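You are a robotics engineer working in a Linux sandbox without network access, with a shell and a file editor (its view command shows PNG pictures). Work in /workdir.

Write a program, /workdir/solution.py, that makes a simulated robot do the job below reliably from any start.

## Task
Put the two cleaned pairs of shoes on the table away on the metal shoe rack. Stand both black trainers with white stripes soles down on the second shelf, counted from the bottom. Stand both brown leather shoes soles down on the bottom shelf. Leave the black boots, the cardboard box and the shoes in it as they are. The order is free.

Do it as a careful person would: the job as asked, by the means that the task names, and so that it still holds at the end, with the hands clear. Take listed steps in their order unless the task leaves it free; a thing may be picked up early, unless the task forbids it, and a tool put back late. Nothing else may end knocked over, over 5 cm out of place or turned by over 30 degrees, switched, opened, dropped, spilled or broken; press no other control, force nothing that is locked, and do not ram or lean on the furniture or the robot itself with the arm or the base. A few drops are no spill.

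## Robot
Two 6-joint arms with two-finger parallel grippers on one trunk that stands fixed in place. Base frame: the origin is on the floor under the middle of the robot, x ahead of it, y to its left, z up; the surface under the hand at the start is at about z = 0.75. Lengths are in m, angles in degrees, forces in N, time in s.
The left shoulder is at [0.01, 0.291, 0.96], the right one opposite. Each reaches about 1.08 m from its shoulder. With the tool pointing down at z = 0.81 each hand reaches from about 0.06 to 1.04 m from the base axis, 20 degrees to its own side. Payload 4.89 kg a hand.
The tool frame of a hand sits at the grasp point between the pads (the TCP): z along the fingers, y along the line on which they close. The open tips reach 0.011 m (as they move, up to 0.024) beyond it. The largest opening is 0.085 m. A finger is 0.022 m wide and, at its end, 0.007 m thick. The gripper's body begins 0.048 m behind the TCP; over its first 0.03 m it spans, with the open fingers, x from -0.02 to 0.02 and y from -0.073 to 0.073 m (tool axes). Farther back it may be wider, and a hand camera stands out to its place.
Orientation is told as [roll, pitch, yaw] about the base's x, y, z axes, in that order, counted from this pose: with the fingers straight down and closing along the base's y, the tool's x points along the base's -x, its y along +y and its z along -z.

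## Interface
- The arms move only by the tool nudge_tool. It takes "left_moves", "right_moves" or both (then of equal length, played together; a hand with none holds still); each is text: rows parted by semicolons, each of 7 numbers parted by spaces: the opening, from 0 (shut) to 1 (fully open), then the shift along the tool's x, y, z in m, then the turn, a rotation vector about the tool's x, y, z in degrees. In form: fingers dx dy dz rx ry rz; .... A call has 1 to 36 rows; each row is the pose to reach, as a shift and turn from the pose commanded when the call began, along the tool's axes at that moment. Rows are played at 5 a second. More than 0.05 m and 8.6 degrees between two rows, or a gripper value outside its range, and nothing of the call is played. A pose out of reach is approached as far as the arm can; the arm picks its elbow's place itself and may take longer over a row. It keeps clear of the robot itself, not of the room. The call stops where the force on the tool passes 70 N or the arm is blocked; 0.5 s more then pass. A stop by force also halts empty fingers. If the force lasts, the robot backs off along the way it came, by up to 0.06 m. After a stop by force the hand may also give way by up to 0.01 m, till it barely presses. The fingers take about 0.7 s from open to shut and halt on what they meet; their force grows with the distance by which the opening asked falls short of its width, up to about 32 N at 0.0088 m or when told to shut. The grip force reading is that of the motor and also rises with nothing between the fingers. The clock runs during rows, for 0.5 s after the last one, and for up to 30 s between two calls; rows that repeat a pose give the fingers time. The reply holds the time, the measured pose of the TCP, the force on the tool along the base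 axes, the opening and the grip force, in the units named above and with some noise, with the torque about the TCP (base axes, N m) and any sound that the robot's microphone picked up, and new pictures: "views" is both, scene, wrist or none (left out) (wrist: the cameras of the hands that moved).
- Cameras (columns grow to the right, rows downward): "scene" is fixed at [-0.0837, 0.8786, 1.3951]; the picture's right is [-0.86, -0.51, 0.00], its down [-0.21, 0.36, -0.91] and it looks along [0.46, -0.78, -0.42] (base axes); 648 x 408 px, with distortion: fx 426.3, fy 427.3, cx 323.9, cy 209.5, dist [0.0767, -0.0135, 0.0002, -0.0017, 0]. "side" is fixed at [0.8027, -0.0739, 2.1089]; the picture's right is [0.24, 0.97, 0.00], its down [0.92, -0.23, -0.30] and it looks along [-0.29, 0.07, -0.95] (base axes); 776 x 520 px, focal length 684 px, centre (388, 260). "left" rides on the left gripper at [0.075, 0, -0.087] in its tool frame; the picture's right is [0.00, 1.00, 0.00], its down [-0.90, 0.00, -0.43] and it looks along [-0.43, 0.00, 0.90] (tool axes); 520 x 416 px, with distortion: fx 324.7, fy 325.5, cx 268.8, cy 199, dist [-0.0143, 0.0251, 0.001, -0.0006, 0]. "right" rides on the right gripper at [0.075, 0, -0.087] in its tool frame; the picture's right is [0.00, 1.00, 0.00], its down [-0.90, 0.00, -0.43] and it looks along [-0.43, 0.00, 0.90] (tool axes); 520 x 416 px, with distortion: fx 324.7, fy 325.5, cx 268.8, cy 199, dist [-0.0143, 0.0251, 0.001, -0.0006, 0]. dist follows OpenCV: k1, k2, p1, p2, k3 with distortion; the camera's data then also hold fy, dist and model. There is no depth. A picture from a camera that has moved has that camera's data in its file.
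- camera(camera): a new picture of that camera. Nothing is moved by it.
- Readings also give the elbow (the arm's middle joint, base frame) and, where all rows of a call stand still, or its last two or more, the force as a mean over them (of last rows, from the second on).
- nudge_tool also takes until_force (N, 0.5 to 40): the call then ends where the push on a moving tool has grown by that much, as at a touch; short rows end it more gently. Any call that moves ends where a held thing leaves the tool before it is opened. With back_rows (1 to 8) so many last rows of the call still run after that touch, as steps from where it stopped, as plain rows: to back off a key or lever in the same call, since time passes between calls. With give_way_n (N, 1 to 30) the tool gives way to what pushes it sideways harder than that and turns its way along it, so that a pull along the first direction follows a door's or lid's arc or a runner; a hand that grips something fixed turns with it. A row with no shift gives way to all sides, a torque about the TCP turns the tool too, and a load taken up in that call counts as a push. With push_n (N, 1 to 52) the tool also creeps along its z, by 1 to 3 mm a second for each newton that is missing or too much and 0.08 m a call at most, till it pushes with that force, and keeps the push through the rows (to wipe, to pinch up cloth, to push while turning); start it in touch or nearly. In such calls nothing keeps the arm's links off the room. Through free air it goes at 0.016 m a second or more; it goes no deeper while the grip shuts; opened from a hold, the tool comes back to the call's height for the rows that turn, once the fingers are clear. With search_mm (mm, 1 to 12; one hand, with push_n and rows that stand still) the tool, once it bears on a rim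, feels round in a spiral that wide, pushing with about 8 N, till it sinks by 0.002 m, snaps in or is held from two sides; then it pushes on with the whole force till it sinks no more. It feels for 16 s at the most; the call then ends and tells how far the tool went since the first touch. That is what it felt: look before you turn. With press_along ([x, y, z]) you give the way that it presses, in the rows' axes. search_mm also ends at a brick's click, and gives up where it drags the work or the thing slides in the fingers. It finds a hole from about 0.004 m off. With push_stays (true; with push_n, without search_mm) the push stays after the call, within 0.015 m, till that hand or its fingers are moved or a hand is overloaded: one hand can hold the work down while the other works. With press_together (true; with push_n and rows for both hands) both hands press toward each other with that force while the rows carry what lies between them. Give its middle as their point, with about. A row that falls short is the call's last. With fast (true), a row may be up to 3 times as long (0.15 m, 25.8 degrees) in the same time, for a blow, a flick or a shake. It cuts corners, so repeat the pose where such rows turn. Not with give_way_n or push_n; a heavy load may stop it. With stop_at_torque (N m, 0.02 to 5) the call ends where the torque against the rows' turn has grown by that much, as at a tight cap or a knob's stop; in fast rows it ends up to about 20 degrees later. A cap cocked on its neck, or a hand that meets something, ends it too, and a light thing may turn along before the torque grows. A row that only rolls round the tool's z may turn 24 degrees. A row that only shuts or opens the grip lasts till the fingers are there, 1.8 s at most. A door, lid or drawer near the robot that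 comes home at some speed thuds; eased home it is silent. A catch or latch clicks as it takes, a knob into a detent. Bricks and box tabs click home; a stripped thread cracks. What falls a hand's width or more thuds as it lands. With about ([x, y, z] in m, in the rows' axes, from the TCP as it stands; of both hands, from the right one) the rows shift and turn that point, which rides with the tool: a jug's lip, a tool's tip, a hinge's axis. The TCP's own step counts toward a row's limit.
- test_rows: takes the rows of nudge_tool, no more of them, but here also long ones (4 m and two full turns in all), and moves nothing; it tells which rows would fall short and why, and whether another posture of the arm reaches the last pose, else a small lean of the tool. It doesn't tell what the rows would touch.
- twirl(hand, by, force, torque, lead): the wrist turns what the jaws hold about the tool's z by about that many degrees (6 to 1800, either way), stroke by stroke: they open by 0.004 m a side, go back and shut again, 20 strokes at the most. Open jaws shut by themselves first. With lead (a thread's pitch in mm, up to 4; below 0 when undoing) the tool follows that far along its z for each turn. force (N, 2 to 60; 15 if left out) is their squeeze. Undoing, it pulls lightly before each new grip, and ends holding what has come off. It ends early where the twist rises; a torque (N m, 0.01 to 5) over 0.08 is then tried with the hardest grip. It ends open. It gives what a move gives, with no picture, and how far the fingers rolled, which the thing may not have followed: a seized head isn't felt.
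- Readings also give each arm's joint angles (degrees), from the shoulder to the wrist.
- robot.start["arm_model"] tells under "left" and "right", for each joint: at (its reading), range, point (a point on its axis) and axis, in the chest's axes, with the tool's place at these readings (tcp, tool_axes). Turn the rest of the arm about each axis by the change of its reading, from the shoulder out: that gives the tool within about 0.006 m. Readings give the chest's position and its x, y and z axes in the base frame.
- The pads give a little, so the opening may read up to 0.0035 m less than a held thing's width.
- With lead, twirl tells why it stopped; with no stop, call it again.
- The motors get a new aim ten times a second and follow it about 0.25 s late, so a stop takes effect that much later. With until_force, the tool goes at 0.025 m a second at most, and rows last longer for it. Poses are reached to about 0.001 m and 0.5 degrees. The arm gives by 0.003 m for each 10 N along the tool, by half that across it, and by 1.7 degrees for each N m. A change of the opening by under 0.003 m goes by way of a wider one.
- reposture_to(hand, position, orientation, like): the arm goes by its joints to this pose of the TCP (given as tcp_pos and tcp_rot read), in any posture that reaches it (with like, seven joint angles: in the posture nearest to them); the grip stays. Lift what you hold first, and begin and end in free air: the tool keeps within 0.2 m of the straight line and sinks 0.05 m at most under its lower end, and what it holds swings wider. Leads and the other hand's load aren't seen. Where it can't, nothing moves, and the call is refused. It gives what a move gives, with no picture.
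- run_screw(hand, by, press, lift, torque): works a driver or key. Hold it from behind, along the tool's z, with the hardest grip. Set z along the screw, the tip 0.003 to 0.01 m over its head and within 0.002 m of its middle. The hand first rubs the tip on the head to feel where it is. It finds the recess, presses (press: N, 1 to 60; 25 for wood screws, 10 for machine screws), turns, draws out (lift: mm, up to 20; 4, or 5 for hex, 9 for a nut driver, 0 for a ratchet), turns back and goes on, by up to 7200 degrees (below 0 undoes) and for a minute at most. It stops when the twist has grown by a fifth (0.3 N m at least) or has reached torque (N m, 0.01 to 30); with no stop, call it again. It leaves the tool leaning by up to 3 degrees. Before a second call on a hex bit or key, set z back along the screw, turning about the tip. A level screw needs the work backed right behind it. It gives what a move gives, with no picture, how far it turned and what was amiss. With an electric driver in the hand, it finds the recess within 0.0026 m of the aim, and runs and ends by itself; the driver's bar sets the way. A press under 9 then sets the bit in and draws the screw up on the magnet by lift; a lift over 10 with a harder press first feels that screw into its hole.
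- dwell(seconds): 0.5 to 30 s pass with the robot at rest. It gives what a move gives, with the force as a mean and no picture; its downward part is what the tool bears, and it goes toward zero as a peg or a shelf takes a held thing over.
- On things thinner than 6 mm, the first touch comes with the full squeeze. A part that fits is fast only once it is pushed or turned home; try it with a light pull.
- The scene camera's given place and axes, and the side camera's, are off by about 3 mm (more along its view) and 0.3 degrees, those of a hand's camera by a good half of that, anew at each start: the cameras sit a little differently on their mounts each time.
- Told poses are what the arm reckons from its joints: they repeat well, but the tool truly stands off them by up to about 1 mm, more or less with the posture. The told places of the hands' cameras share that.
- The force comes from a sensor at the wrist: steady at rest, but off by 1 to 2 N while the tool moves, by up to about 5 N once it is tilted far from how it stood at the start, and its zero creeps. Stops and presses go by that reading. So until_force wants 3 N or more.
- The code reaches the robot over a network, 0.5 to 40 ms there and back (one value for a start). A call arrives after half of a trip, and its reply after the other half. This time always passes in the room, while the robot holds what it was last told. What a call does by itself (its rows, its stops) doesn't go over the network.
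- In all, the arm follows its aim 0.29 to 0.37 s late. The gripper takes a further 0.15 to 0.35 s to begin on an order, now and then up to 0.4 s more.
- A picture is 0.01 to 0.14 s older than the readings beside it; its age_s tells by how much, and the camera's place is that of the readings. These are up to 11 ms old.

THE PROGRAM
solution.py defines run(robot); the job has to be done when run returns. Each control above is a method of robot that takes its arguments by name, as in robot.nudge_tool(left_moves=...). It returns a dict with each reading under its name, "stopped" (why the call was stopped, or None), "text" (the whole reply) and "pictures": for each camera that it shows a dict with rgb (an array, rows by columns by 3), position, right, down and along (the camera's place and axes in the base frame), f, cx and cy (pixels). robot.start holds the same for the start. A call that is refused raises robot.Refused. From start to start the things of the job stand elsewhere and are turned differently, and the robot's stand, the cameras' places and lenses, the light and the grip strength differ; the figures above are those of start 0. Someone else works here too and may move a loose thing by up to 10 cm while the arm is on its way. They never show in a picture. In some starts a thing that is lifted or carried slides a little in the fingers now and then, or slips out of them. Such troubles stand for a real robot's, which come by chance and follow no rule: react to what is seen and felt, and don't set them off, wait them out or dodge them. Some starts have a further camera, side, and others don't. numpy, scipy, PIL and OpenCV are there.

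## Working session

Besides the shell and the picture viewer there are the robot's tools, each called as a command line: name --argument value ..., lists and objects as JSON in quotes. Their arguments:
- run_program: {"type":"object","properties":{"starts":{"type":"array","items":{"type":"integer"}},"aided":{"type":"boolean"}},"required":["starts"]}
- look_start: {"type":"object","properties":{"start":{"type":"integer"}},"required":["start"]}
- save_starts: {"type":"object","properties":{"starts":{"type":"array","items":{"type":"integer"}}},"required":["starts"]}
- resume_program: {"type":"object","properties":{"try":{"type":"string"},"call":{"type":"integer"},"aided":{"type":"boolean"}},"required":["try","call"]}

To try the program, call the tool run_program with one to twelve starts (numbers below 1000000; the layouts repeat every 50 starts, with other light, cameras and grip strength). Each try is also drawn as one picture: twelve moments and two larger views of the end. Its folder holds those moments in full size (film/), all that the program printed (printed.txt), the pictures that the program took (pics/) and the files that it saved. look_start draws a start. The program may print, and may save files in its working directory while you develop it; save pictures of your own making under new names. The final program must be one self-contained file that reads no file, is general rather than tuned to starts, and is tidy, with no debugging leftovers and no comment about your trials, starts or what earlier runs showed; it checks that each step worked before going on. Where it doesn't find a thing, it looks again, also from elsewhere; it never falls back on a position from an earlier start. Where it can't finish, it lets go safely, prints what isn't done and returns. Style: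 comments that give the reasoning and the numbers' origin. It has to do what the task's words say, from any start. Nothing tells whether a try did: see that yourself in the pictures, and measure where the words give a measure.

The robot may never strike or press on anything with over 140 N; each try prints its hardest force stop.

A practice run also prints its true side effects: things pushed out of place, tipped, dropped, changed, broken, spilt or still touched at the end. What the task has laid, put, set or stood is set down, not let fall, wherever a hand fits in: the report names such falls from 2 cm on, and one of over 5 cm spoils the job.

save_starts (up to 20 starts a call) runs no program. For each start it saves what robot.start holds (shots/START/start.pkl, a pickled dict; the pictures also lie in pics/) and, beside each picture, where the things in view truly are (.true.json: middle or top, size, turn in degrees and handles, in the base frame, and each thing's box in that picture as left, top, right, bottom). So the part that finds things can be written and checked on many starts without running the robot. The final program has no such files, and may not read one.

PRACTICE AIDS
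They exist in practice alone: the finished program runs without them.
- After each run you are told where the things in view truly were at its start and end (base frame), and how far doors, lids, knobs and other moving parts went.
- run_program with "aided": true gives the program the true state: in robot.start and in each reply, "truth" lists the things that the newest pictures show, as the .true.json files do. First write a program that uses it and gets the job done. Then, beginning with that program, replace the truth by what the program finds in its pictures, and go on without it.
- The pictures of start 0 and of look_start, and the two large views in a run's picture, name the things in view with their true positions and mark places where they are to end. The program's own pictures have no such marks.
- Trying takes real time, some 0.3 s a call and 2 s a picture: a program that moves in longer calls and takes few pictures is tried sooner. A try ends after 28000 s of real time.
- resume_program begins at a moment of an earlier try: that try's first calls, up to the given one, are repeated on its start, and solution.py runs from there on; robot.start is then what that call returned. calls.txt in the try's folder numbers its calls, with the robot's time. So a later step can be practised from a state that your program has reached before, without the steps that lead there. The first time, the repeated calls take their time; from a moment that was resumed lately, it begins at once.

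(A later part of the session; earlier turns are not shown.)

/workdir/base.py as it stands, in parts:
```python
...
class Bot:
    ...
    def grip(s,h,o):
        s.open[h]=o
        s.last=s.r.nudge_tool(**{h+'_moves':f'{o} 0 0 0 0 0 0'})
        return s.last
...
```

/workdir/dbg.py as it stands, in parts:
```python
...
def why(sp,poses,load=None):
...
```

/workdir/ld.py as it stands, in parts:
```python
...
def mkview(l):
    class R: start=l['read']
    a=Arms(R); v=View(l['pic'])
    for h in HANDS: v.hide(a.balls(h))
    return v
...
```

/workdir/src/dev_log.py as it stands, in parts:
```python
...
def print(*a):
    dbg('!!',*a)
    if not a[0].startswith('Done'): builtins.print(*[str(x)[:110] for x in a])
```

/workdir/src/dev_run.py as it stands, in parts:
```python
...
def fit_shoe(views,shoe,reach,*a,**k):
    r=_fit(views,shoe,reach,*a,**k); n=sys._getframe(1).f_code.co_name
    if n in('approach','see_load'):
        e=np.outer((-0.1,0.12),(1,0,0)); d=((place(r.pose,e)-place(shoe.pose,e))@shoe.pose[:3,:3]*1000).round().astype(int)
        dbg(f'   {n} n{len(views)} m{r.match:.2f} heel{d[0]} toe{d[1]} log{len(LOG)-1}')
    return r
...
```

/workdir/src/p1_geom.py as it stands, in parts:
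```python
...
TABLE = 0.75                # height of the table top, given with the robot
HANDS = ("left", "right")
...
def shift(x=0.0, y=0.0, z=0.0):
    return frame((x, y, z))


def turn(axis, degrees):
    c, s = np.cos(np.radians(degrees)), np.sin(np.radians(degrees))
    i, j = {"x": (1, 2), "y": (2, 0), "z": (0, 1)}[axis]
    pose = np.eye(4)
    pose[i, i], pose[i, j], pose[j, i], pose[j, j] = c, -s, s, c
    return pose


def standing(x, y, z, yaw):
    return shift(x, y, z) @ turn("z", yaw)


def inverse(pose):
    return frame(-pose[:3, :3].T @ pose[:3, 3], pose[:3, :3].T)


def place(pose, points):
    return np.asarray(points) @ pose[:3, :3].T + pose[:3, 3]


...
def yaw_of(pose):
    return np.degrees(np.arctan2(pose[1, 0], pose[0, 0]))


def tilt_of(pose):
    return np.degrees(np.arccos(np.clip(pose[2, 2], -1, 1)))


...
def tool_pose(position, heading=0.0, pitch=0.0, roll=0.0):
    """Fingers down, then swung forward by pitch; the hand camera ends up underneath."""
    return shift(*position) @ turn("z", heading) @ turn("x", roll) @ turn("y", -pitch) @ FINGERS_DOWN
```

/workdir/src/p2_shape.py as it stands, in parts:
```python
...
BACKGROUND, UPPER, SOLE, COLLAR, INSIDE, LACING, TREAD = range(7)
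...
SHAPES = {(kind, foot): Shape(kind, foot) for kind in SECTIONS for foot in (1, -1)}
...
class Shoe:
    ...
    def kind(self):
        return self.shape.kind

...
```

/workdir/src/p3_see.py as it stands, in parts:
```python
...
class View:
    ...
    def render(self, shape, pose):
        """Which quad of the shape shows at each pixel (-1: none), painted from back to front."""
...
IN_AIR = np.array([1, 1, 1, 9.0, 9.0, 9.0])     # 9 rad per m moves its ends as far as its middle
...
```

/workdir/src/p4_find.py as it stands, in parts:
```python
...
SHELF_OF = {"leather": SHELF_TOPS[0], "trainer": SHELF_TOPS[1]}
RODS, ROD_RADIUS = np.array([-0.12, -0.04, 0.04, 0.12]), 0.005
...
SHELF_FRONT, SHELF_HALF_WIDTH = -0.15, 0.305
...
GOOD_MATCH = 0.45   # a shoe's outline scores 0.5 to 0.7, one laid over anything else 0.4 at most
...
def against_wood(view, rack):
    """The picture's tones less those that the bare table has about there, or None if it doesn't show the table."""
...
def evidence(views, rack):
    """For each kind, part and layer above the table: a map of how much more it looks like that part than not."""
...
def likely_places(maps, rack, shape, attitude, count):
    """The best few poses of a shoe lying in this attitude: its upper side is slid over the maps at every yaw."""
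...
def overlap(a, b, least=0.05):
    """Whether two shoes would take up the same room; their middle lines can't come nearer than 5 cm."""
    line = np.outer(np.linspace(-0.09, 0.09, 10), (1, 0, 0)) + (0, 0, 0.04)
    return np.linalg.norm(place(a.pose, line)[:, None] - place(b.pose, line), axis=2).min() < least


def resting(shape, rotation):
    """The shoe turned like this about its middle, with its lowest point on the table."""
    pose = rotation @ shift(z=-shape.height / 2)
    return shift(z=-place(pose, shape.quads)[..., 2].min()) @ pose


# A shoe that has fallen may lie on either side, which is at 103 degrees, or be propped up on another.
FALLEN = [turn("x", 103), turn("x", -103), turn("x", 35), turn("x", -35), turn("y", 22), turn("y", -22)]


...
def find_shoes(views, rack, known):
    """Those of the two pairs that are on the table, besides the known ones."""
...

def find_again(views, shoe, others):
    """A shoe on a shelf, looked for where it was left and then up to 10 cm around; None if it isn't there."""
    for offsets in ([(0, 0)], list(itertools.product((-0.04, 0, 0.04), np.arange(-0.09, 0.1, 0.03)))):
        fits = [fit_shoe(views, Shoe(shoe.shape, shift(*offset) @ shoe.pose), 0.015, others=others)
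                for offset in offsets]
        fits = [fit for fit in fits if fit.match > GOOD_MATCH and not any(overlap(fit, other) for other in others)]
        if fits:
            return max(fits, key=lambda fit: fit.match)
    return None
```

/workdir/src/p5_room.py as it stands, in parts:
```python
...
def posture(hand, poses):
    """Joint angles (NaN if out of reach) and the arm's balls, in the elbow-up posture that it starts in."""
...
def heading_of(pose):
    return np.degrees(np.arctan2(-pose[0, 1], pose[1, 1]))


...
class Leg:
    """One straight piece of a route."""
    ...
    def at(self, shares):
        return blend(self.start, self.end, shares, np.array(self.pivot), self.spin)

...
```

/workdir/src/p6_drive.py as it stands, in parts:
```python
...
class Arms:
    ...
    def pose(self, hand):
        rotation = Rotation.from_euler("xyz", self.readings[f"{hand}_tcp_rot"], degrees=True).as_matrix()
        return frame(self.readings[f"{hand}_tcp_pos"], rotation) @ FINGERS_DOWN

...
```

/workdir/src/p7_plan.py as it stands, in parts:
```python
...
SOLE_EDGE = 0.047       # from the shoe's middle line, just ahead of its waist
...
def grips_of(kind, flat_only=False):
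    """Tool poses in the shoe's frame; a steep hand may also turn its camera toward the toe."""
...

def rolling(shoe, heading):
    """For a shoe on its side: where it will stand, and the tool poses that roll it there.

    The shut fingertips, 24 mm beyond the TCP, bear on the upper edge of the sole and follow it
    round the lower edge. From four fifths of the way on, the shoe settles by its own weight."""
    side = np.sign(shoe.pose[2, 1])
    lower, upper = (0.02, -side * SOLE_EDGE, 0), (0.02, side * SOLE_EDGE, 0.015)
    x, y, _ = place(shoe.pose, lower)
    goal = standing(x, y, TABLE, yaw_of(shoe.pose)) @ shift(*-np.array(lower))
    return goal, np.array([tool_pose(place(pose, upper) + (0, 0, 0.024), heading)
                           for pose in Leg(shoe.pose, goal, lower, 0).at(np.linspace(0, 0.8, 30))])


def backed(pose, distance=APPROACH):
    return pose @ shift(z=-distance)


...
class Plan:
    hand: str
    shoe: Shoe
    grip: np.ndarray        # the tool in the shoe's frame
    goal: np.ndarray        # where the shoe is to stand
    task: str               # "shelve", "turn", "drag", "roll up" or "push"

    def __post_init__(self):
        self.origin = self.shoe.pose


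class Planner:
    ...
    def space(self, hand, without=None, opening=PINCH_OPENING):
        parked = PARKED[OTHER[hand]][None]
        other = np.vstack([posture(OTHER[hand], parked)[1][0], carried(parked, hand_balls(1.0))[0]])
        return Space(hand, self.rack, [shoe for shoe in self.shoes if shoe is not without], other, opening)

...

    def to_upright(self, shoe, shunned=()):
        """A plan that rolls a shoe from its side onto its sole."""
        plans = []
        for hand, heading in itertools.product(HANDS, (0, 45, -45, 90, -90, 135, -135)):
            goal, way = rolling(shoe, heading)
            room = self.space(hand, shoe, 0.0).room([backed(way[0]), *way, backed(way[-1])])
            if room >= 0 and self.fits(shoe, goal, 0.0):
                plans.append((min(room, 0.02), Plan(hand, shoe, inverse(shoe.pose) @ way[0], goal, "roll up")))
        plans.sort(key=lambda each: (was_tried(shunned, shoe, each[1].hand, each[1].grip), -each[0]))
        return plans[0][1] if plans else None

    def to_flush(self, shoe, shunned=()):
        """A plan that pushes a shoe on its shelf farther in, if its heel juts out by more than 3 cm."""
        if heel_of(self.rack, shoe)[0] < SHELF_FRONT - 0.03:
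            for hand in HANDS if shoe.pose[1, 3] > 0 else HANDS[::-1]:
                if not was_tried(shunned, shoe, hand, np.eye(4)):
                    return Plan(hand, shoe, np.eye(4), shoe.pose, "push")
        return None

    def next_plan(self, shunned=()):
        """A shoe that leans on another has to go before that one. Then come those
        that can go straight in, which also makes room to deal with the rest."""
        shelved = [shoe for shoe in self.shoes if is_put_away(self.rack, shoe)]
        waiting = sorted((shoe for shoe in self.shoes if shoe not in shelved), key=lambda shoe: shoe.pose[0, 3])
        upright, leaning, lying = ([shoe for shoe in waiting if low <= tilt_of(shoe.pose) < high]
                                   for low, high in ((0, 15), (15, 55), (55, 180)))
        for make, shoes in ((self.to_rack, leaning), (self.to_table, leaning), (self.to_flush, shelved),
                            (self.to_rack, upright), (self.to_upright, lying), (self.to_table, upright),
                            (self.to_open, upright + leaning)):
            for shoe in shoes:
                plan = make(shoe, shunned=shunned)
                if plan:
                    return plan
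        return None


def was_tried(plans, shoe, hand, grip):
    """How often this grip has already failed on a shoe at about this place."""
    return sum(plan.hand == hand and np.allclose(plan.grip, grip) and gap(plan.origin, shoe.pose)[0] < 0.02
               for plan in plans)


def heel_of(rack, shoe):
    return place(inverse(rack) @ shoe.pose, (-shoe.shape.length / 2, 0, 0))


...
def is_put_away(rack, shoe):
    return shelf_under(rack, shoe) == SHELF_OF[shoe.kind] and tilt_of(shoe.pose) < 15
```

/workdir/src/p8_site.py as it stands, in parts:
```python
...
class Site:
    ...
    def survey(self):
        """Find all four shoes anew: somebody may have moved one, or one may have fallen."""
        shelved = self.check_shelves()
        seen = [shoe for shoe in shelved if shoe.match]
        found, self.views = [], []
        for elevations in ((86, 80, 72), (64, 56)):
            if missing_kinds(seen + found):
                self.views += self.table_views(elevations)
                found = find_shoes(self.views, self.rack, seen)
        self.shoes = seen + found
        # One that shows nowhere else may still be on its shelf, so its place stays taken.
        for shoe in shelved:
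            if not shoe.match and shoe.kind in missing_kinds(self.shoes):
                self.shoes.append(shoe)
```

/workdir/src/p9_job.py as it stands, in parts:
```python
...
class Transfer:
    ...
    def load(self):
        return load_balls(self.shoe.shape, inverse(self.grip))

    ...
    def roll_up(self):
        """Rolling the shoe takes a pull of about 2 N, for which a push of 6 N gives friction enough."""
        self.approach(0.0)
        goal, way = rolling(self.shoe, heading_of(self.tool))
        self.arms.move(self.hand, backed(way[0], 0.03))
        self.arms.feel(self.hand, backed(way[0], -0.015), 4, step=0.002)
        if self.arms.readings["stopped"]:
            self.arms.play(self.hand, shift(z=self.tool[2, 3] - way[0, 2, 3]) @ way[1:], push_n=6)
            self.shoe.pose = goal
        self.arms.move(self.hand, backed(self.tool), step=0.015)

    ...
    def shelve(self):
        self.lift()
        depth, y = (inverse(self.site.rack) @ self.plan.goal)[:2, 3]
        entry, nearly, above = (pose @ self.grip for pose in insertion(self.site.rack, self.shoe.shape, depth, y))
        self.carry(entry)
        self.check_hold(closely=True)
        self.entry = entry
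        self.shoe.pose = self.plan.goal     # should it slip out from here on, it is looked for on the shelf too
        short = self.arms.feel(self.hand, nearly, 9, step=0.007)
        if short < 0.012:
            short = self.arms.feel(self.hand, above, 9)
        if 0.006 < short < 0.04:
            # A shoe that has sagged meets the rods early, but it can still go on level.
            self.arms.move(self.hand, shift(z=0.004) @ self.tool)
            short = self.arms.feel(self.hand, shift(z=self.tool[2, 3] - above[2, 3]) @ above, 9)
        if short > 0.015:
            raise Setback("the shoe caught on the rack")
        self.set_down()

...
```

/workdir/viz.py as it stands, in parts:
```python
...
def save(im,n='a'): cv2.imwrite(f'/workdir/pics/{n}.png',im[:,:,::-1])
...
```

```bash
cd /workdir && grep -v "approach n5\|hold w\|closed w\|TRUTH *$" runs/020_start77/dbg.txt | sed 's/stopped in row.*/STOP/; s/ m0.00//' | cut -c1-170 | head -110
```

```text
rack [ 0.998 -0.076] 0.0
survey t30.3 log10 t-1(-287,138,750|-90 m0.57) l+1(-499,-242,750|90 m0.61) l-1(-300,-228,750|-0 m0.58) t+1(-513,137,750|87 m0.49)
plan left t+1(-513,137,750|87 m0.49) [-0.068  0.029  0.087] shelve t+1(-50,192,1046|0) 
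   approach n1 m0.68 heel[1 2 0] toe[ 1 -4  0] log10
   feel feel short1 w29.0 t50.2 
   see_load n1 m0.75 heel[ 5 -6 -1] toe[ 5 -5  3] log11
   feel feel short1 w13.2 t76.2 
DROP trainer in 0.42 [-0.217  0.192  1.068]
!! Setback: the shoe caught on the rack.
survey t139.8 log24 l-1(-301,-228,750|0 m0.54) l+1(-499,-242,750|91 m0.57) t-1(-286,138,750|-91 m0.48) t+1(-50,192,1046|0)
  TRUTH t[-250  219  984] yaw-3.0 tilt46;
plan left t+1(-50,192,1046|0) [0. 0. 0.] push t+1(-50,192,1046|0 m0.00) 
   feel feel short5 w21.5 t171.9 STOP
survey t229.2 log36 l-1(-301,-228,750|0 m0.55) l+1(-498,-242,750|90 m0.56) t-1(-286,138,750|-90 m0.47) t+1(-11,192,1046|0)
  TRUTH t[-250  217  984] yaw-3.0 tilt44;
plan right l+1(-498,-242,750|90 m0.56) [-0.072  0.028  0.055] turn l+1(-385,-80,750|0) 
   approach n1 m0.61 heel[3 2 0] toe[3 0 0] log36
   approach n9 m0.56 heel[1 1 0] toe[1 0 0] log36
   feel feel short1 w28.7 t267.0 
   feel feel short16 w11.2 t283.9 STOP
survey t356.2 log49 l+1(-388,-91,750|-6 m0.51) l-1(-302,-227,750|0 m0.55) t-1(-286,138,750|-90 m0.48) t+1(-11,192,1046|0)
  TRUTH t[-250  217  984] yaw-3.0 tilt44;
plan right l+1(-388,-91,750|-6 m0.51) [-0.062  0.028  0.06 ] shelve l+1(-55,-42,871|0) 
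   approach n1 m0.46 heel[1 2 0] toe[1 0 0] log49
   approach n9 m0.50 heel[0 0 0] toe[0 0 0] log49
   feel feel short1 w28.7 t395.9 STOP
DROP leather carry 0.68 [-0.326 -0.058  0.875]
!! Setback: dropped.
survey t472.9 log62 l+1(-337,-48,750|-24 m0.52) l-1(-301,-228,750|-0 m0.53) t-1(-288,137,748|-90 tilt3 m0.50) t+1(-11,192,1046|0)
  TRUTH t[-250  218  984] yaw-3.0 tilt44;
plan right l+1(-337,-48,750|-24 m0.52) [-0.062 -0.028  0.06 ] shelve l+1(-55,-42,871|0) 
   approach n1 m0.49 heel[2 1 0] toe[ 2 -1  0] log62
   approach n9 m0.51 heel[0 0 0] toe[0 0 0] log62
   feel feel short1 w29.0 t514.3 
   see_load n1 m0.66 heel[-2  6  3] toe[-2 -1  1] log63
   feel feel short1 w12.5 t544.3 
   feel feel short1 w12.5 t547.6 
   feel feel short15 w12.5 t549.5 STOP
   feel feel short1 w21.1 t560.5 
survey t661.1 log78 l+1(-14,-41,871|2 m0.63) l-1(-301,-228,750|-0 m0.52) t-1(-287,137,746|-90 tilt4 m0.49) t+1(-11,192,1046|0)
  TRUTH t[-250  218  984] yaw-3.0 tilt44;
plan right l-1(-301,-228,750|-0 m0.52) [-0.062  0.028  0.06 ] shelve l-1(-55,-206,871|0) 
   approach n1 m0.44 heel[-1  2  0] toe[-1  1  0] log78
   approach n9 m0.51 heel[0 0 0] toe[0 0 0] log78
   feel feel short1 w28.7 t702.1 
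   see_load n1 m0.62 heel[ 0 -1  1] toe[ 0 10  3] log79
   feel feel short1 w11.6 t735.1 
   feel feel short1 w11.6 t738.4 
   feel feel short16 w11.6 t740.3 STOP
   feel feel short1 w21.5 t751.5 
survey t849.9 log94 l+1(-14,-40,871|2 m0.62) l-1(-14,-205,871|0 m0.60) t-1(-286,140,750|-90 m0.47) t+1(-11,192,1046|0)
  TRUTH t[-250  218  984] yaw-3.0 tilt44;
plan left t-1(-286,140,750|-90 m0.47) [-0.1   -0.028  0.089] turn t-1(-305,120,750|0) 
!! Setback: the left hand fell short by 0.028 m and 3 degrees.
!! Setback: the left hand fell short by 0.035 m and 3 degrees.
survey t974.5 log108 l+1(-2,-39,871|0 m0.61) l-1(-7,-204,871|-2 m0.61) t-1(-295,141,742|-96 tilt6 m0.49) t+1(-11,192,1046|0)
plan left t-1(-295,141,742|-96 tilt6 m0.49) [-0.105 -0.028  0.089] turn t-1(-385,160,750|0) 
   approach n1 m0.24 heel[-1  0  1] toe[-1  4  0] log108
!! Setback: the shoe is no longer where it was seen.
!! Setback: the left hand fell short by 0.015 m and 2 degrees.
survey t1096.1 log123 l+1(-2,-39,871|0 m0.61) l-1(-8,-204,871|-2 m0.61) t+1(-161,168,868|-32 m0.68) t+1(-11,192,1046|0)
plan left t+1(-161,168,868|-32 m0.68) [-0.068  0.029  0.087] turn t+1(-305,160,750|0) 
   approach n1 m0.70 heel[0 5 0] toe[ 0  3 -1] log123
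   approach n9 m0.66 heel[0 2 0] toe[ 0  0 -1] log123
   feel feel short1 w28.7 t1137.6 
   feel feel short43 w11.9 t1148.0 STOP
survey t1208.5 log134 l+1(-2,-39,871|0 m0.61) l-1(-7,-204,871|-2 m0.62) t+1(-258,146,845|7 tilt47 m0.60) t-1(-239,132,750|-108 m0.59)
  TRUTH t[-304  154  890] yaw7.0 tilt47;
plan left t+1(-258,146,845|7 tilt47 m0.60) [-0.1    0.028  0.089] turn t+1(-385,-80,750|0) 
   approach n1 m0.76 heel[-1  2  2] toe[-1  2  0] log134
   feel feel short1 w28.7 t1241.0 
   feel feel short13 w9.6 t1255.1 STOP
survey t1291.7 log141 l+1(-1,-39,871|1 m0.62) l-1(-7,-204,871|-2 m0.60) t-1(-237,132,750|-109 m0.58) t+1(-387,-87,750|1 m0.59)
plan right t+1(-387,-87,750|1 m0.59) [-0.068  0.029  0.087] shelve t+1(-50,27,1046|0) 2nd
   approach n1 m0.68 heel[4 0 0] toe[ 4 -1  0] log141
   feel feel short1 w28.7 t1312.4 
   see_load n1 m0.75 heel[-3 -4  4] toe[-4  5 -6] log142
   feel feel short0 w13.9 t1344.8 
   feel feel short1 w13.9 t1347.7 
   feel feel short15 w13.9 t1349.6 STOP
   feel feel short1 w22.1 t1361.2 
survey t1392.8 log151 l+1(-2,-39,871|1 m0.63) l-1(-8,-204,871|-2 m0.61) t+1(-3,29,1046|3 m0.71) t-1(-238,132,750|-109 m0.58)
plan left t-1(-238,132,750|-109 m0.58) [-0.088  0.028  0.087] drag t-1(-298,132,750|-109) 
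   approach n1 m0.69 heel[-2  3  0] toe[-3 -3  0] log151
   feel feel short1 w29.0 t1412.8 
   feel feel short2 w9.2 t1418.9 
   feel feel short16 w9.2 t1421.0 STOP
survey t1464.9 log160 l+1(-1,-39,871|0 m0.62) l-1(-7,-204,871|-2 m0.61) t+1(-3,29,1046|3 m0.70) t-1(-302,133,750|-108 m0.57)
plan left t-1(-302,133,750|-108 m0.57) [-0.105 -0.028  0.089] turn t-1(-305,120,750|0) 
   approach n1 m0.74 heel[-3  4  0] toe[-4 -3  0] log160
   feel feel short1 w28.4 t1483.9 
   feel feel short15 w10.6 t1498.2 STOP
survey t1540.8 log169 l+1(-2,-39,871|0 m0.62) l-1(-7,-204,871|-2 m0.62) t+1(-3,29,1046|3 m0.71) t-1(-308,123,750|0 m0.54)
plan left t-1(-308,123,750|0 m0.54) [-0.068  0.029  0.087] shelve t-1(-50,194,1046|0) 
   approach n1 m0.68 heel[-2  1  0] toe[-2  4  0] log169
   feel feel short1 w29.0 t1555.8 
   see_load n1 m0.78 heel[ 8 -7  0] toe[8 7 5] log170
   feel feel short1 w10.6 t1581.8 
   feel feel short0 w10.6 t1584.7 
   feel feel short15 w10.6 t1586.7 STOP
   feel feel short1 w21.1 t1598.5 
survey t1621.1 log175 l+1(-2,-39,871|0 m0.62) l-1(-8,-205,871|-2 m0.62) t+1(-12,34,1046|3 m0.66) t-1(-11,200,1046|3 m0.65)
!! Done: 2 of 2 trainers are on the second shelf.
!! Done: 2 of 2 leather shoes are on the bottom shelf.
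wall 9199 cpu 422 {'nudge_tool': 8487, 'camera': 286} pics 175
```

```bash
cd /workdir && f() { grep -v "approach n[5-9]\|hold w\|closed w\|TRUTH *$" $1 | sed 's/stopped in row.*/STOP/; s/ m0.00//; s/feel feel/f/' | cut -c1-150; }; f runs/020_start71/dbg.txt | sed -n '9,30p'; echo; f runs/020_start67/dbg.txt | grep -B5 -A3 "above the collar\|fell short"; grep -h "DROP\|TRUTH .*tilt" runs/020_start{64,65,66,67,68,69,70,74,75,78}/dbg.txt | cut -c1-80; grep wall runs/020_*/dbg.txt | awk '{print $1,$2,$4}' | tr '\n' ' '
```

```text
   PUT BACK t85.7
   f short1 w9.2 t86.7 
   f short1 w9.2 t95.9 
   f short45 w8.8 t107.2 STOP
!! Setback: the shoe caught on the rack.
survey t126.7 log16 t+1(-421,253,750|-100 m0.62) t-1(-243,125,750|85 m0.62) l-1(-303,-228,750|-1 m0.58) l+1(-427,-103,750|178 m0.56)
plan left t+1(-421,253,750|-100 m0.62) [-0.068 -0.029  0.087] shelve t+1(-50,192,1046|0) 2nd
   approach n1 m0.68 heel[-2 -2  0] toe[-2 -5  0] log16
   f short1 w29.3 t146.6 
   see_load n1 m0.69 heel[ 8 10 -3] toe[  7 -10  -2] log17
   f short1 w10.0 t174.7 
   f short0 w10.0 t177.6 
   f short18 w10.0 t179.1 STOP
   f short1 w21.3 t190.6 
survey t212.6 log24 t+1(-8,186,1046|-2 m0.71) t-1(-243,125,750|85 m0.63) l-1(-303,-227,750|-0 m0.57) l+1(-427,-103,750|178 m0.56)
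plan right l-1(-303,-227,750|-0 m0.57) [-0.062 -0.028  0.06 ] shelve l-1(-55,-42,871|0) 
   approach n1 m0.49 heel[-1  0  0] toe[-2  4  0] log24
   f short1 w29.3 t232.9 
!! Setback: the right arm was stopped: STOP
survey t271.0 log31 t+1(-8,186,1046|-2 m0.70) t-1(-243,125,750|85 m0.61) l-1(-302,-229,750|12 m0.56) l+1(-427,-103,750|178 m0.56)
plan left l-1(-302,-229,750|12 m0.56) [-0.062 -0.028  0.06 ] shelve l-1(-55,-42,871|0) 2nd
   approach n1 m0.55 heel[-3 -1  0] toe[-3  1  0] log31

rack [ 0.847 -0.077] 0.0
survey t29.6 log10 t-1(-225,162,750|-75 m0.69) t+1(-469,411,750|-2 m0.66) l-1(-302,-225,750|-0 m0.57) l+1(-506,-148,750|87 m0.58)
plan right l+1(-506,-148,750|87 m0.58) [-0.072  0.028  0.055] turn l+1(-385,-80,750|0) 
   approach n1 m0.65 heel[ 0 -1  0] toe[ 0 -1  0] log10
   f short18 w29.3 t50.5 
!! Setback: the fingers met something above the collar.
survey t69.7 log15 t-1(-225,162,750|-75 m0.68) t+1(-469,411,750|-2 m0.66) l-1(-302,-224,750|-0 m0.58) l+1(-506,-148,750|87 m0.59)
plan right l+1(-506,-148,750|87 m0.59) [-0.088  0.027  0.06 ] turn l+1(-385,-80,750|0) 2nd
   approach n1 m0.62 heel[-1 -1  0] toe[-1  1  0] log15
--
   f short1 w14.4 t312.0 
   f short15 w14.4 t313.8 STOP
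   f short1 w20.8 t325.0 
survey t346.6 log43 l+1(-17,-49,871|-2 m0.69) t-1(-226,162,750|-75 m0.68) t+1(-469,411,750|-2 m0.66) l-1(-302,-224,750|-0 m0.57)
plan right l-1(-302,-224,750|-0 m0.57) [-0.062  0.028  0.06 ] shelve l-1(-55,116,871|0) 
!! Setback: the right hand fell short by 0.020 m and 4 degrees.
survey t382.3 log49 l+1(-17,-49,871|-2 m0.69) t-1(-226,162,750|-76 m0.68) t+1(-469,411,750|-2 m0.65) l-1(-303,-225,750|-0 m0.57)
plan left l-1(-303,-225,750|-0 m0.57) [-0.062  0.028  0.06 ] shelve l-1(-55,116,871|0) 2nd
   approach n1 m0.59 heel[1 0 0] toe[ 1 -2  0] log49
DROP trainer in 0.99 [-0.094  0.192  1.066]
DROP leather carry 0.39 [-0.352 -0.254  0.841]
DROP leather in 0.45 [-0.205 -0.042  0.913]
  TRUTH l[-219  -30  855] yaw-11.0 tilt33;
DROP trainer carry 0.68 [-0.388  0.16   0.977]
DROP trainer in 0.94 [-0.104  0.192  1.066]
DROP leather carry 0.76 [-0.322 -0.047  0.886]
DROP leather in 0.39 [-0.219 -0.042  0.914]
  TRUTH l[-227  -31  853] yaw-4.0 tilt31;
DROP trainer carry 0.43 [-0.395  0.158  0.909]
DROP trainer in 0.86 [-0.121  0.026  1.065]
DROP leather carry 0.48 [-0.346 -0.147  0.914]
DROP trainer carry 0.67 [-0.369  0.209  0.977]
  TRUTH t[-433  322  795] yaw25.0 tilt103;
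DROP leather in 0.71 [-0.153 -0.042  0.912]
  TRUTH t[-433  322  795] yaw25.0 tilt103;
  TRUTH t[-433  322  795] yaw25.0 tilt103;
  TRUTH t[-433  322  795] yaw25.0 tilt103;
  TRUTH t[-433  322  795] yaw25.0 tilt103;
  TRUTH t[-433  322  795] yaw25.0 tilt103;
  TRUTH t[-433  322  795] yaw25.0 tilt103;
DROP trainer in 0.93 [-0.104  0.192  1.066]
DROP leather carry 0.29 [-0.413 -0.103  0.827]
DROP trainer in 0.68 [-0.161  0.194  1.067]
DROP leather carry 0.52 [-0.449  0.002  0.852]
DROP trainer in 0.62 [-0.173  0.192  1.066]
DROP leather carry 0.44 [-0.388 -0.162  0.913]
DROP leather carry 0.26 [-0.444  0.023  0.821]
DROP trainer in 0.83 [-0.127  0.028  1.065]
runs/020_start64/dbg.txt:wall 4590 46 runs/020_start65/dbg.txt:wall 4567 63 runs/020_start66/dbg.txt:wall 4728 47 runs/020_start67/dbg.txt:wall 4960 70 runs/020_start68/dbg.txt:wall 4395 40 runs/020_start69/dbg.txt:wall 4462 103 runs/020_start70/dbg.txt:wall 3842 36 runs/020_start71/dbg.txt:wall 5483 215 runs/020_start74/dbg.txt:wall 3911 35 runs/020_start75/dbg.txt:wall 3672 37 runs/020_start77/dbg.txt:wall 9199 422 runs/020_start78/dbg.txt:wall 3885 37 
```

```bash
cd /workdir && f() { grep -v "approach n[5-9]\|hold w\|closed w\|TRUTH *$" $1 | sed 's/stopped in row.*/STOP/; s/ m0.00//; s/feel feel/f/' | cut -c1-170; }; f runs/020_start71/dbg.txt | sed -n '2,9p;31,37p'; cat > t.py <<'E'
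from dbg import *
L=load('020_start67')
for i in (10,43,44): print(i,L[i]['tag'],L[i]['cam'],{k:v for k,v in L[i]['read'].items() if k in('time','right_joint angles','right_tcp_pos')})
rack=L[42]['rack']; S=[Shoe(SHAPES[k,f],p) for k,f,p in L[43]['shoes']]; P=Planner(rack,S)
s=[s for s in S if s.kind=='leather' and not is_put_away(rack,s)][0]; g=grips_of('leather',True)[0]; t=s.pose@g
print(posture('right',np.array([backed(t),t]))[0].round(),why(P.space('right',s),[backed(t)]),backed(t)[:3,3].round(3))
S=[Shoe(SHAPES[k,f],p) for k,f,p in L[10]['shoes']]; P=Planner(rack,S); s=S[-1]
for g in grips_of('leather')[2:4]:
    t=s.pose@g; print(posture('right',np.array([backed(t),t]))[0].round(),why(P.space('right',s),[t]),t[:3,3].round(3))
A=load('020_start77'); B=load('020_start71')
ims=[gam(mkview(l).rgb,.6) for l in A[16:24]]+[gam(mkview(l).rgb,.6) for l in B[90:94]]
save('pics/x.png',np.vstack([np.hstack([cv2.resize(i,None,fx=.7,fy=.7) for i in ims[k:k+4]]) for k in (0,4,8)])) if 0 else cv2.imwrite('pics/x.png',np.vstack([np.hstack([cv2.resize(i,None,fx=.7,fy=.7) for i in ims[k:k+4]]) for k in (0,4,8)])[...,::-1])
print([l['tag'] for l in A[12:24]])
E
timeout 200 python3 t.py; ls runs/020_start67; grep -n "" runs/020_start67/calls.txt | awk '$2>345 && $2<365' | head
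```

```text
survey t29.6 log10 t+1(-414,251,750|-93 m0.63) t-1(-243,125,750|85 m0.62) l-1(-304,-228,750|-1 m0.58) l+1(-427,-103,750|178 m0.56)
plan left t+1(-414,251,750|-93 m0.63) [-0.068 -0.029  0.087] shelve t+1(-50,192,1046|0) 
   approach n1 m0.68 heel[-3 -2  0] toe[-3 -5  0] log10
   f short1 w28.8 t50.4 
   see_load n1 m0.71 heel[ 6  9 -1] toe[  5 -13   3] log11
   f short1 w10.7 t81.5 
DROP trainer in 0.96 [-0.099  0.193  1.066]
   PUT BACK t85.7
   f short1 w28.8 t288.8 
DROP leather carry 0.58 [-0.299 -0.12   0.914]
!! Setback: dropped.
survey t325.9 log38 t+1(-8,186,1046|-2 m0.71) t-1(-243,125,750|85 m0.62) l+1(-427,-102,750|179 m0.56) l-1(-197,126,791|84 tilt108 m0.59)
  TRUTH l[-342 -259  785] yaw-19.0 tilt161;
plan right l+1(-427,-102,750|179 m0.56) [-0.072  0.028  0.055] turn l+1(-385,-120,750|0) 
   approach n1 m0.60 heel[0 1 0] toe[0 0 0] log38
10 approach right {'time': 46.0, 'right_tcp_pos': [0.3072, -0.331, 0.8995], 'right_joint angles': [-31.7, -36.5, 0.0, 150.1, 103.2, 72.8, -115.9]}
43 shelf_views right {'time': 364.8, 'right_tcp_pos': [0.5425, -0.2297, 1.0998], 'right_joint angles': [-1.2, -14.3, 0.0, 132.5, 164.7, 74.1, -14.2]}
44 shelf_views right {'time': 367.7, 'right_tcp_pos': [0.5429, -0.0212, 1.0991], 'right_joint angles': [42.0, 13.0, 0.0, 101.5, 142.6, 131.7, 51.2]}
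[[  8.  14. 162. 220.  98.   9.]
 [  5.  37. 152. 234.  96.   7.]] ['0.105 F0 hand[ 0.    -0.021  0.011]', '0.12 S0 arm23'] [ 0.412 -0.269  0.881]
[[ -31.  -36.  150.  104.   73. -116.]
 [ -23.  -14.  161.  139.   71. -107.]] ['0.026 F0 hand[ 0.    -0.021  0.011]', '0.037 leather0 hand[ 0.    -0.05  -0.068]'] [ 0.309 -0.296  0.805]
[[ -26.  -23.  146.  115.   71. -119.]
 [ -19.   -3.  154.  146.   71. -111.]] ['-0.008 leather0 hand[ 0.    -0.03  -0.034]', '0.026 F0 hand[0.    0.021 0.011]'] [ 0.365 -0.299  0.805]
['shelf_views', 'shelf_views', 'shelf_views', 'shelf_views', 'table_views', 'table_views', 'table_views', 'table_views', 'table_views', 'table_views', 'table_views', 'table_views']
calls.txt
dbg.txt
film
film.png
log.pkl
pics
printed.txt
solution.py
140:140 346.6 s nudge_tool
141:141 346.6 s camera
142:142 357.5 s nudge_tool
143:143 360.9 s nudge_tool
144:144 362.0 s nudge_tool
145:145 364.8 s nudge_tool
146:146 364.9 s camera
```

View /workdir/pics/x.png

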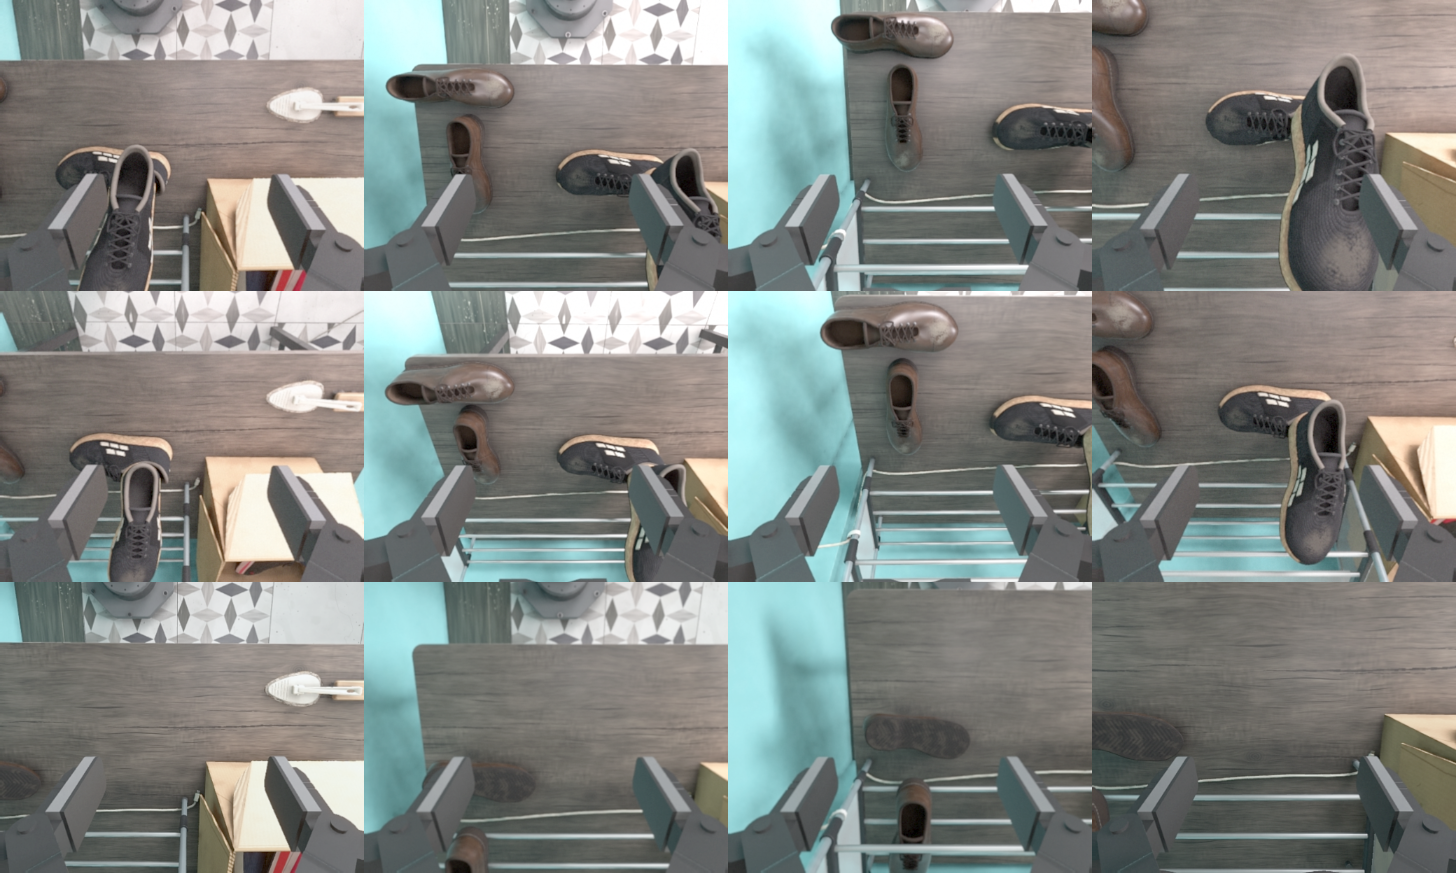

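```bash
cd /workdir
python3 - <<'E'
p=open('src/p4_find.py').read()
p=p.replace('''# A shoe that has fallen may lie on either side, which is at 103 degrees, or be propped up on another.
FALLEN = [turn("x", 103), turn("x", -103), turn("x", 35), turn("x", -35), turn("y", 22), turn("y", -22)]
''','''# A shoe that has fallen may lie on either side, lie on its collar and vamp, or be propped up on another.
ON_SIDE = 103       # degrees: it then rests on the sole's edge and the collar
FALLEN = [turn("x", ON_SIDE), turn("x", -ON_SIDE), turn("y", 18) @ turn("x", 180),
          turn("x", 35), turn("x", -35), turn("y", 22), turn("y", -22)]
''')
p=p.replace('''def find_again(views, shoe, others):''','''def find_leaning(views, rack, shoe, others):
    """A shoe that slipped out on its way in may lean on its shelf's front rod, heel down; None if it doesn't."""
    y = place(inverse(rack), shoe.middle)[1]
    fits = []
    for pitch, contact, aside in itertools.product((30, 45, 60), (0.04, 0.085, 0.13), (-0.025, 0.025)):
        fit = Shoe(shoe.shape, rack @ shift(RODS[0], y + aside, SHELF_OF[shoe.kind]) @ turn("y", -pitch) @ shift(-contact))
        for reach in (0.04, 0.02):
            fit = fit_shoe(views, fit, reach, IN_AIR, others)
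        fits.append(fit)
    return best_of(fits, others)


def best_of(fits, others):
    good = [fit for fit in fits if fit.match > GOOD_MATCH and not any(overlap(fit, other) for other in others)]
    return max(good, key=lambda fit: fit.match, default=None)


def find_again(views, shoe, others):''')
p=p.replace('''        fits = [fit_shoe(views, Shoe(shoe.shape, shift(*offset) @ shoe.pose), 0.015, others=others)
                for offset in offsets]
        fits = [fit for fit in fits if fit.match > GOOD_MATCH and not any(overlap(fit, other) for other in others)]
        if fits:
            return max(fits, key=lambda fit: fit.match)
''','''        found = best_of([fit_shoe(views, Shoe(shoe.shape, shift(*offset) @ shoe.pose), 0.015, others=others)
                         for offset in offsets], others)
        if found:
            return found
''')
open('src/p4_find.py','w').write(p)
p=open('src/p8_site.py').read()
p=p.replace('''                self.shoes.append(shoe)
''','''                self.shoes.append(find_leaning(self.views, self.rack, shoe, self.shoes) or shoe)
''')
open('src/p8_site.py','w').write(p)

p=open('src/p7_plan.py').read()
a=p.index('def rolling'); b=p.index('def backed')
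p=p[:a]+'''def rolling(shoe, side, heading):
    """Where a fallen shoe ends up if it is rolled over once, and the tool poses that do it.

    One on its side rolls over the sole's lower edge onto the sole; one that lies sole up rolls over
    its collar until the given side is on top. The shut fingertips, 24 mm beyond the TCP, bear on the
    sole and follow it round. From four fifths of the way on, the shoe settles by its own weight."""
    if tilt_of(shoe.pose) < 135:
        pivot, touch, end = (0.02, -side * SOLE_EDGE, 0), (0.02, side * SOLE_EDGE, 0.015), np.eye(4)
    else:
        pivot, touch = (0.02, -side * 0.026, 0.8 * shoe.shape.height), (0.02, -side * 0.015, 0.003)
        end = shift(z=0.012) @ turn("x", side * ON_SIDE)
    x, y, _ = place(shoe.pose, pivot)
    goal = standing(x, y, TABLE, yaw_of(shoe.pose)) @ end @ shift(*-np.array(pivot))
    return goal, np.array([tool_pose(place(pose, touch) + (0, 0, 0.024), heading)
                           for pose in Leg(shoe.pose, goal, pivot, 0).at(np.linspace(0, 0.8, 30))])


'''+p[b:]
a=p.index('    def to_upright'); b=p.index('    def to_flush')
p=p[:a]+'''    def to_upright(self, shoe, shunned=()):
        """A plan that rolls a fallen shoe over; if it lies sole up, toward the side with more room."""
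        sides = [np.sign(shoe.pose[2, 1])] if tilt_of(shoe.pose) < 135 else [1, -1]
        plans = []
        for side, hand, heading in itertools.product(sides, HANDS, (0, 45, -45, 90, -90, 135, -135)):
            goal, way = rolling(shoe, side, heading)
            room = self.space(hand, shoe, 0.0).room([backed(way[0]), *way, backed(way[-1])])
            if room >= 0 and self.fits(shoe, goal, 0.0):
                upright = goal if len(sides) == 1 else rolling(Shoe(shoe.shape, goal), side, heading)[0]
                plan = Plan(hand, shoe, inverse(shoe.pose) @ way[0], goal, "roll over", way)
                rank = was_tried(shunned, shoe, hand, plan.grip), not self.fits(shoe, upright, 0.0), -min(room, 0.02)
                plans.append((rank, plan))
        return min(plans, key=lambda each: each[0])[1] if plans else None

'''+p[b:]
p=p.replace('''"shelve", "turn", "drag", "roll up" or "push"
''','''"shelve", "turn", "drag", "roll over" or "push"
    way: np.ndarray = None  # the tool's poses, if the shoe is to be rolled over
''')
p=p.replace("        if heel_of(self.rack, shoe)[0] < SHELF_FRONT - 0.03:","        if shoe.match and heel_of(self.rack, shoe)[0] < SHELF_FRONT - 0.03:")
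p=p.replace("(55, 180)","(55, 181)")
open('src/p7_plan.py','w').write(p)
p=open('src/p9_job.py').read()
p=p.replace('"roll up"','"roll over"').replace("roll_up","roll_over")
p=p.replace("        goal, way = rolling(self.shoe, heading_of(self.tool))\n","        way = shift(*(self.shoe.pose - self.plan.origin)[:3, 3]) @ self.plan.way\n").replace("            self.shoe.pose = goal\n","            self.shoe.pose = self.plan.goal\n")
open('src/p9_job.py','w').write(p)
E
cat > t.py <<'E'
from dbg import *
import sys,time
def sh(s): return f"{s.kind[0]}{(place(inverse(rack),s.middle)*1000).round().astype(int)} y{yaw_of(s.pose):.0f} t{tilt_of(s.pose):.0f} m{s.match:.2f};"
def pl(S):
    t0=time.time(); p=Planner(rack,S).next_plan(); print('   plan',round(time.time()-t0),p and (p.hand,p.task,sh(p.shoe),p.grip[:3,3].round(3),sh(Shoe(p.shoe.shape,p.goal))),flush=True); return p
if sys.argv[1]=='77':
    L=load('020_start77'); rack=L[20]['rack']; V=[mkview(l) for l in L[16:24]]
    t0=time.time(); S=find_shoes(V,rack,[]); print(round(time.time()-t0),*map(sh,S))
    for foot in (1,-1):
        t0=time.time(); f=find_leaning(V,rack,Shoe(SHAPES['trainer',foot],rack@shift(-.05,.192,1.046)),S); print(round(time.time()-t0),f and sh(f))
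    pl(S+[f])
    for y,k in ((.03,'trainer'),(-.04,'leather'),(-.2,'leather')):
        g=find_leaning(V,rack,Shoe(SHAPES[k,1],rack@shift(-.05,y,SHELF_OF[k])),S+[f]); print('false?',g and sh(g))
else:
    L=load('020_start71')
    for a,b in ((34,38),(90,94)):
        rack=L[a]['rack']; V=[mkview(l) for l in L[a:b]]; known=[Shoe(SHAPES[k,f],p,.7) for k,f,p in L[a]['shoes']]; known=[s for s in known if is_put_away(rack,s)]
        t0=time.time(); S=find_shoes(V,rack,known); print(round(time.time()-t0),[l['tag'][0] for l in L[a-1:b+1]],*map(sh,S)); S+=known
        for k in range(8):
            p=pl(S)
            if not p: break
            p.shoe.pose=p.goal if p.task!='shelve' else shift(-.15+p.shoe.shape.length/2-(inverse(rack)@p.goal)[0,3])@p.goal
E
export OMP_NUM_THREADS=1 OPENBLAS_NUM_THREADS=1
(timeout 400 python3 t.py 77 > p0.txt 2>&1 & timeout 400 python3 t.py 71 > p1.txt 2>&1; wait); cat p0.txt p1.txt | cut -c1-200
```

```text
34 l[-301 -228  792] y0 t0 m0.54; l[-499 -242  792] y91 t0 m0.57; t[-286  138  814] y-91 t0 m0.48;
8 t[-251  219  983] y-3 t46 m0.62;
8 t[-252  223  989] y-3 t50 m0.50;
   plan 0 ('right', 'shelve', 't[-252  223  989] y-3 t50 m0.50;', array([-0.068, -0.029,  0.087]), 't[ -50  192 1110] y0 t0 m0.00;')
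false? None
false? None
false? None
16 ['s', 't', 't', 't', 't', 'a'] t[-243  125  814] y85 t0 m0.62; l[-427 -102  792] y179 t0 m0.56; l[-339 -260  789] y-19 t162 m0.67;
   plan 0 ('right', 'shelve', 't[-243  125  814] y85 t0 m0.62;', array([-0.068, -0.029,  0.087]), 't[ -50   21 1110] y0 t0 m0.00;')
   plan 1 ('right', 'turn', 'l[-427 -102  792] y179 t0 m0.56;', array([-0.072,  0.028,  0.055]), 'l[-385  -80  792] y0 t0 m0.00;')
   plan 0 ('right', 'shelve', 'l[-385  -80  792] y0 t0 m0.56;', array([-0.062,  0.028,  0.06 ]), 'l[ -55 -208  914] y0 t0 m0.00;')
   plan 0 ('right', 'roll over', 'l[-339 -260  789] y-19 t162 m0.67;', array([ 0.013, -0.017, -0.02 ]), 'l[-331 -213  793] y-19 t103 m0.00;')
   plan 0 ('right', 'roll over', 'l[-331 -213  793] y-19 t103 m0.67;', array([0.02, 0.07, 0.01]), 'l[-299 -120  792] y-19 t0 m0.00;')
   plan 0 ('right', 'shelve', 'l[-299 -120  792] y-19 t0 m0.67;', array([-0.062,  0.028,  0.06 ]), 'l[-55  57 914] y0 t0 m0.00;')
   plan 0 None
13 ['s', 't', 't', 't', 't', 't']
   plan 0 None
```

```bash
cd /workdir && cat > t.py <<'E'
from dbg import *
def sh(s): return f"{s.kind[0]}{(place(inverse(rack),s.middle)*1000).round().astype(int)} y{yaw_of(s.pose):.0f} t{tilt_of(s.pose):.0f} m{s.match:.2f};"
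L=load('020_start71')
for a,b,c,yaw in ((34,38,(-.342,-.259),-19),(90,94,(-.228,-.197),80),(41,45,(-.228,-.197),80)):
    rack=L[a]['rack']; V=[mkview(l) for l in L[a:b]]; S=SHAPES['leather',1]; att=resting(S,FALLEN[2])
    f=max((fit_shoe(V,Shoe(SHAPES['leather',k],rack@standing(*c,TABLE,yaw)@att),.015,IN_AIR) for k in (1,-1)),key=lambda s:s.match); print([l['tag'][0] for l in L[a:b]],sh(f))
    for v in V:
        idx=v.render(f.shape,f.pose); m=(idx>=0)&(f.shape.parts[idx]==TREAD)&(v.clear>0); t=against_wood(v,rack)
        if m.sum()>200: print('   ',m.sum(),np.median(t[m],0).round(2),t[m].std(0).round(2))
    maps=evidence(V,rack); print([(round(float(cs),2),sh(Shoe(S,p))) for cs,p in likely_places(maps['leather'],rack,S,att,4)])
# overlap figures
line=np.outer(np.linspace(-0.09,0.09,10),(1,0,0))+(0,0,0.04)
d=lambda a,b: np.linalg.norm(place(a,line)[:,None]-place(b,line),axis=2).min().round(3)
S=L[38]['shoes']; print('phantom',d(S[1][2],S[3][2]))
S=load('020_start77')[134]['shoes']; print('propped',d(S[2][2],S[3][2]))
import glob
print('elbow',sorted(round(l['read'][h+'_joint angles'][3]) for r in ('020_start64','020_start65','020_start66','020_start67','020_start69','019_start17') for l in load(r) for h in HANDS)[-8:])
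E
timeout 400 python3 t.py | cut -c1-260
```

```text
['t', 't', 't', 't'] l[-339 -261  788] y-19 t163 m0.66;
    3216 [-0.82 -0.14 -0.02] [0.15 0.05 0.02]
    7374 [-0.73 -0.14 -0.02] [0.12 0.04 0.02]
[(1.25, 'l[-342 -266  786] y-30 t162 m0.00;'), (1.09, 'l[-342 -254  786] y156 t162 m0.00;'), (1.03, 'l[-210  106  786] y96 t162 m0.00;'), (1.0, 'l[-348 -188  786] y-78 t162 m0.00;')]
['t', 't', 't', 't'] l[-226 -195  790] y79 t162 m0.56;
    1032 [-0.54 -0.01 -0.06] [0.06 0.01 0.01]
    3064 [-0.56 -0.01 -0.05] [0.07 0.01 0.02]
    6446 [-0.6  -0.   -0.04] [0.08 0.02 0.02]
    6071 [-0.56 -0.01 -0.05] [0.08 0.02 0.02]
[(1.68, 'l[-222 -194  786] y78 t162 m0.00;'), (1.64, 'l[-222 -194  786] y-84 t162 m0.00;'), (1.2, 'l[-156 -188  786] y-168 t162 m0.00;'), (1.16, 'l[-114  328  786] y-6 t162 m0.00;')]
['t', 't', 't', 't'] l[-228 -195  794] y79 t162 m0.56;
    664 [-1.03 -0.09 -0.04] [0.4  0.03 0.02]
    2980 [-0.85 -0.08 -0.03] [0.13 0.02 0.02]
    6552 [-0.48  0.01 -0.03] [0.17 0.04 0.02]
    6101 [-0.73 -0.09 -0.04] [0.18 0.03 0.02]
[(1.5, 'l[-216 -128  786] y-90 t162 m0.00;'), (1.5, 'l[-228 -182  786] y66 t162 m0.00;'), (1.39, 'l[-228 -194  786] y-90 t162 m0.00;'), (1.28, 'l[-276 -110  786] y-6 t162 m0.00;')]
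phantom 0.082
propped 0.093
elbow [147, 148, 148, 150, 150, 152, 153, 158]
```

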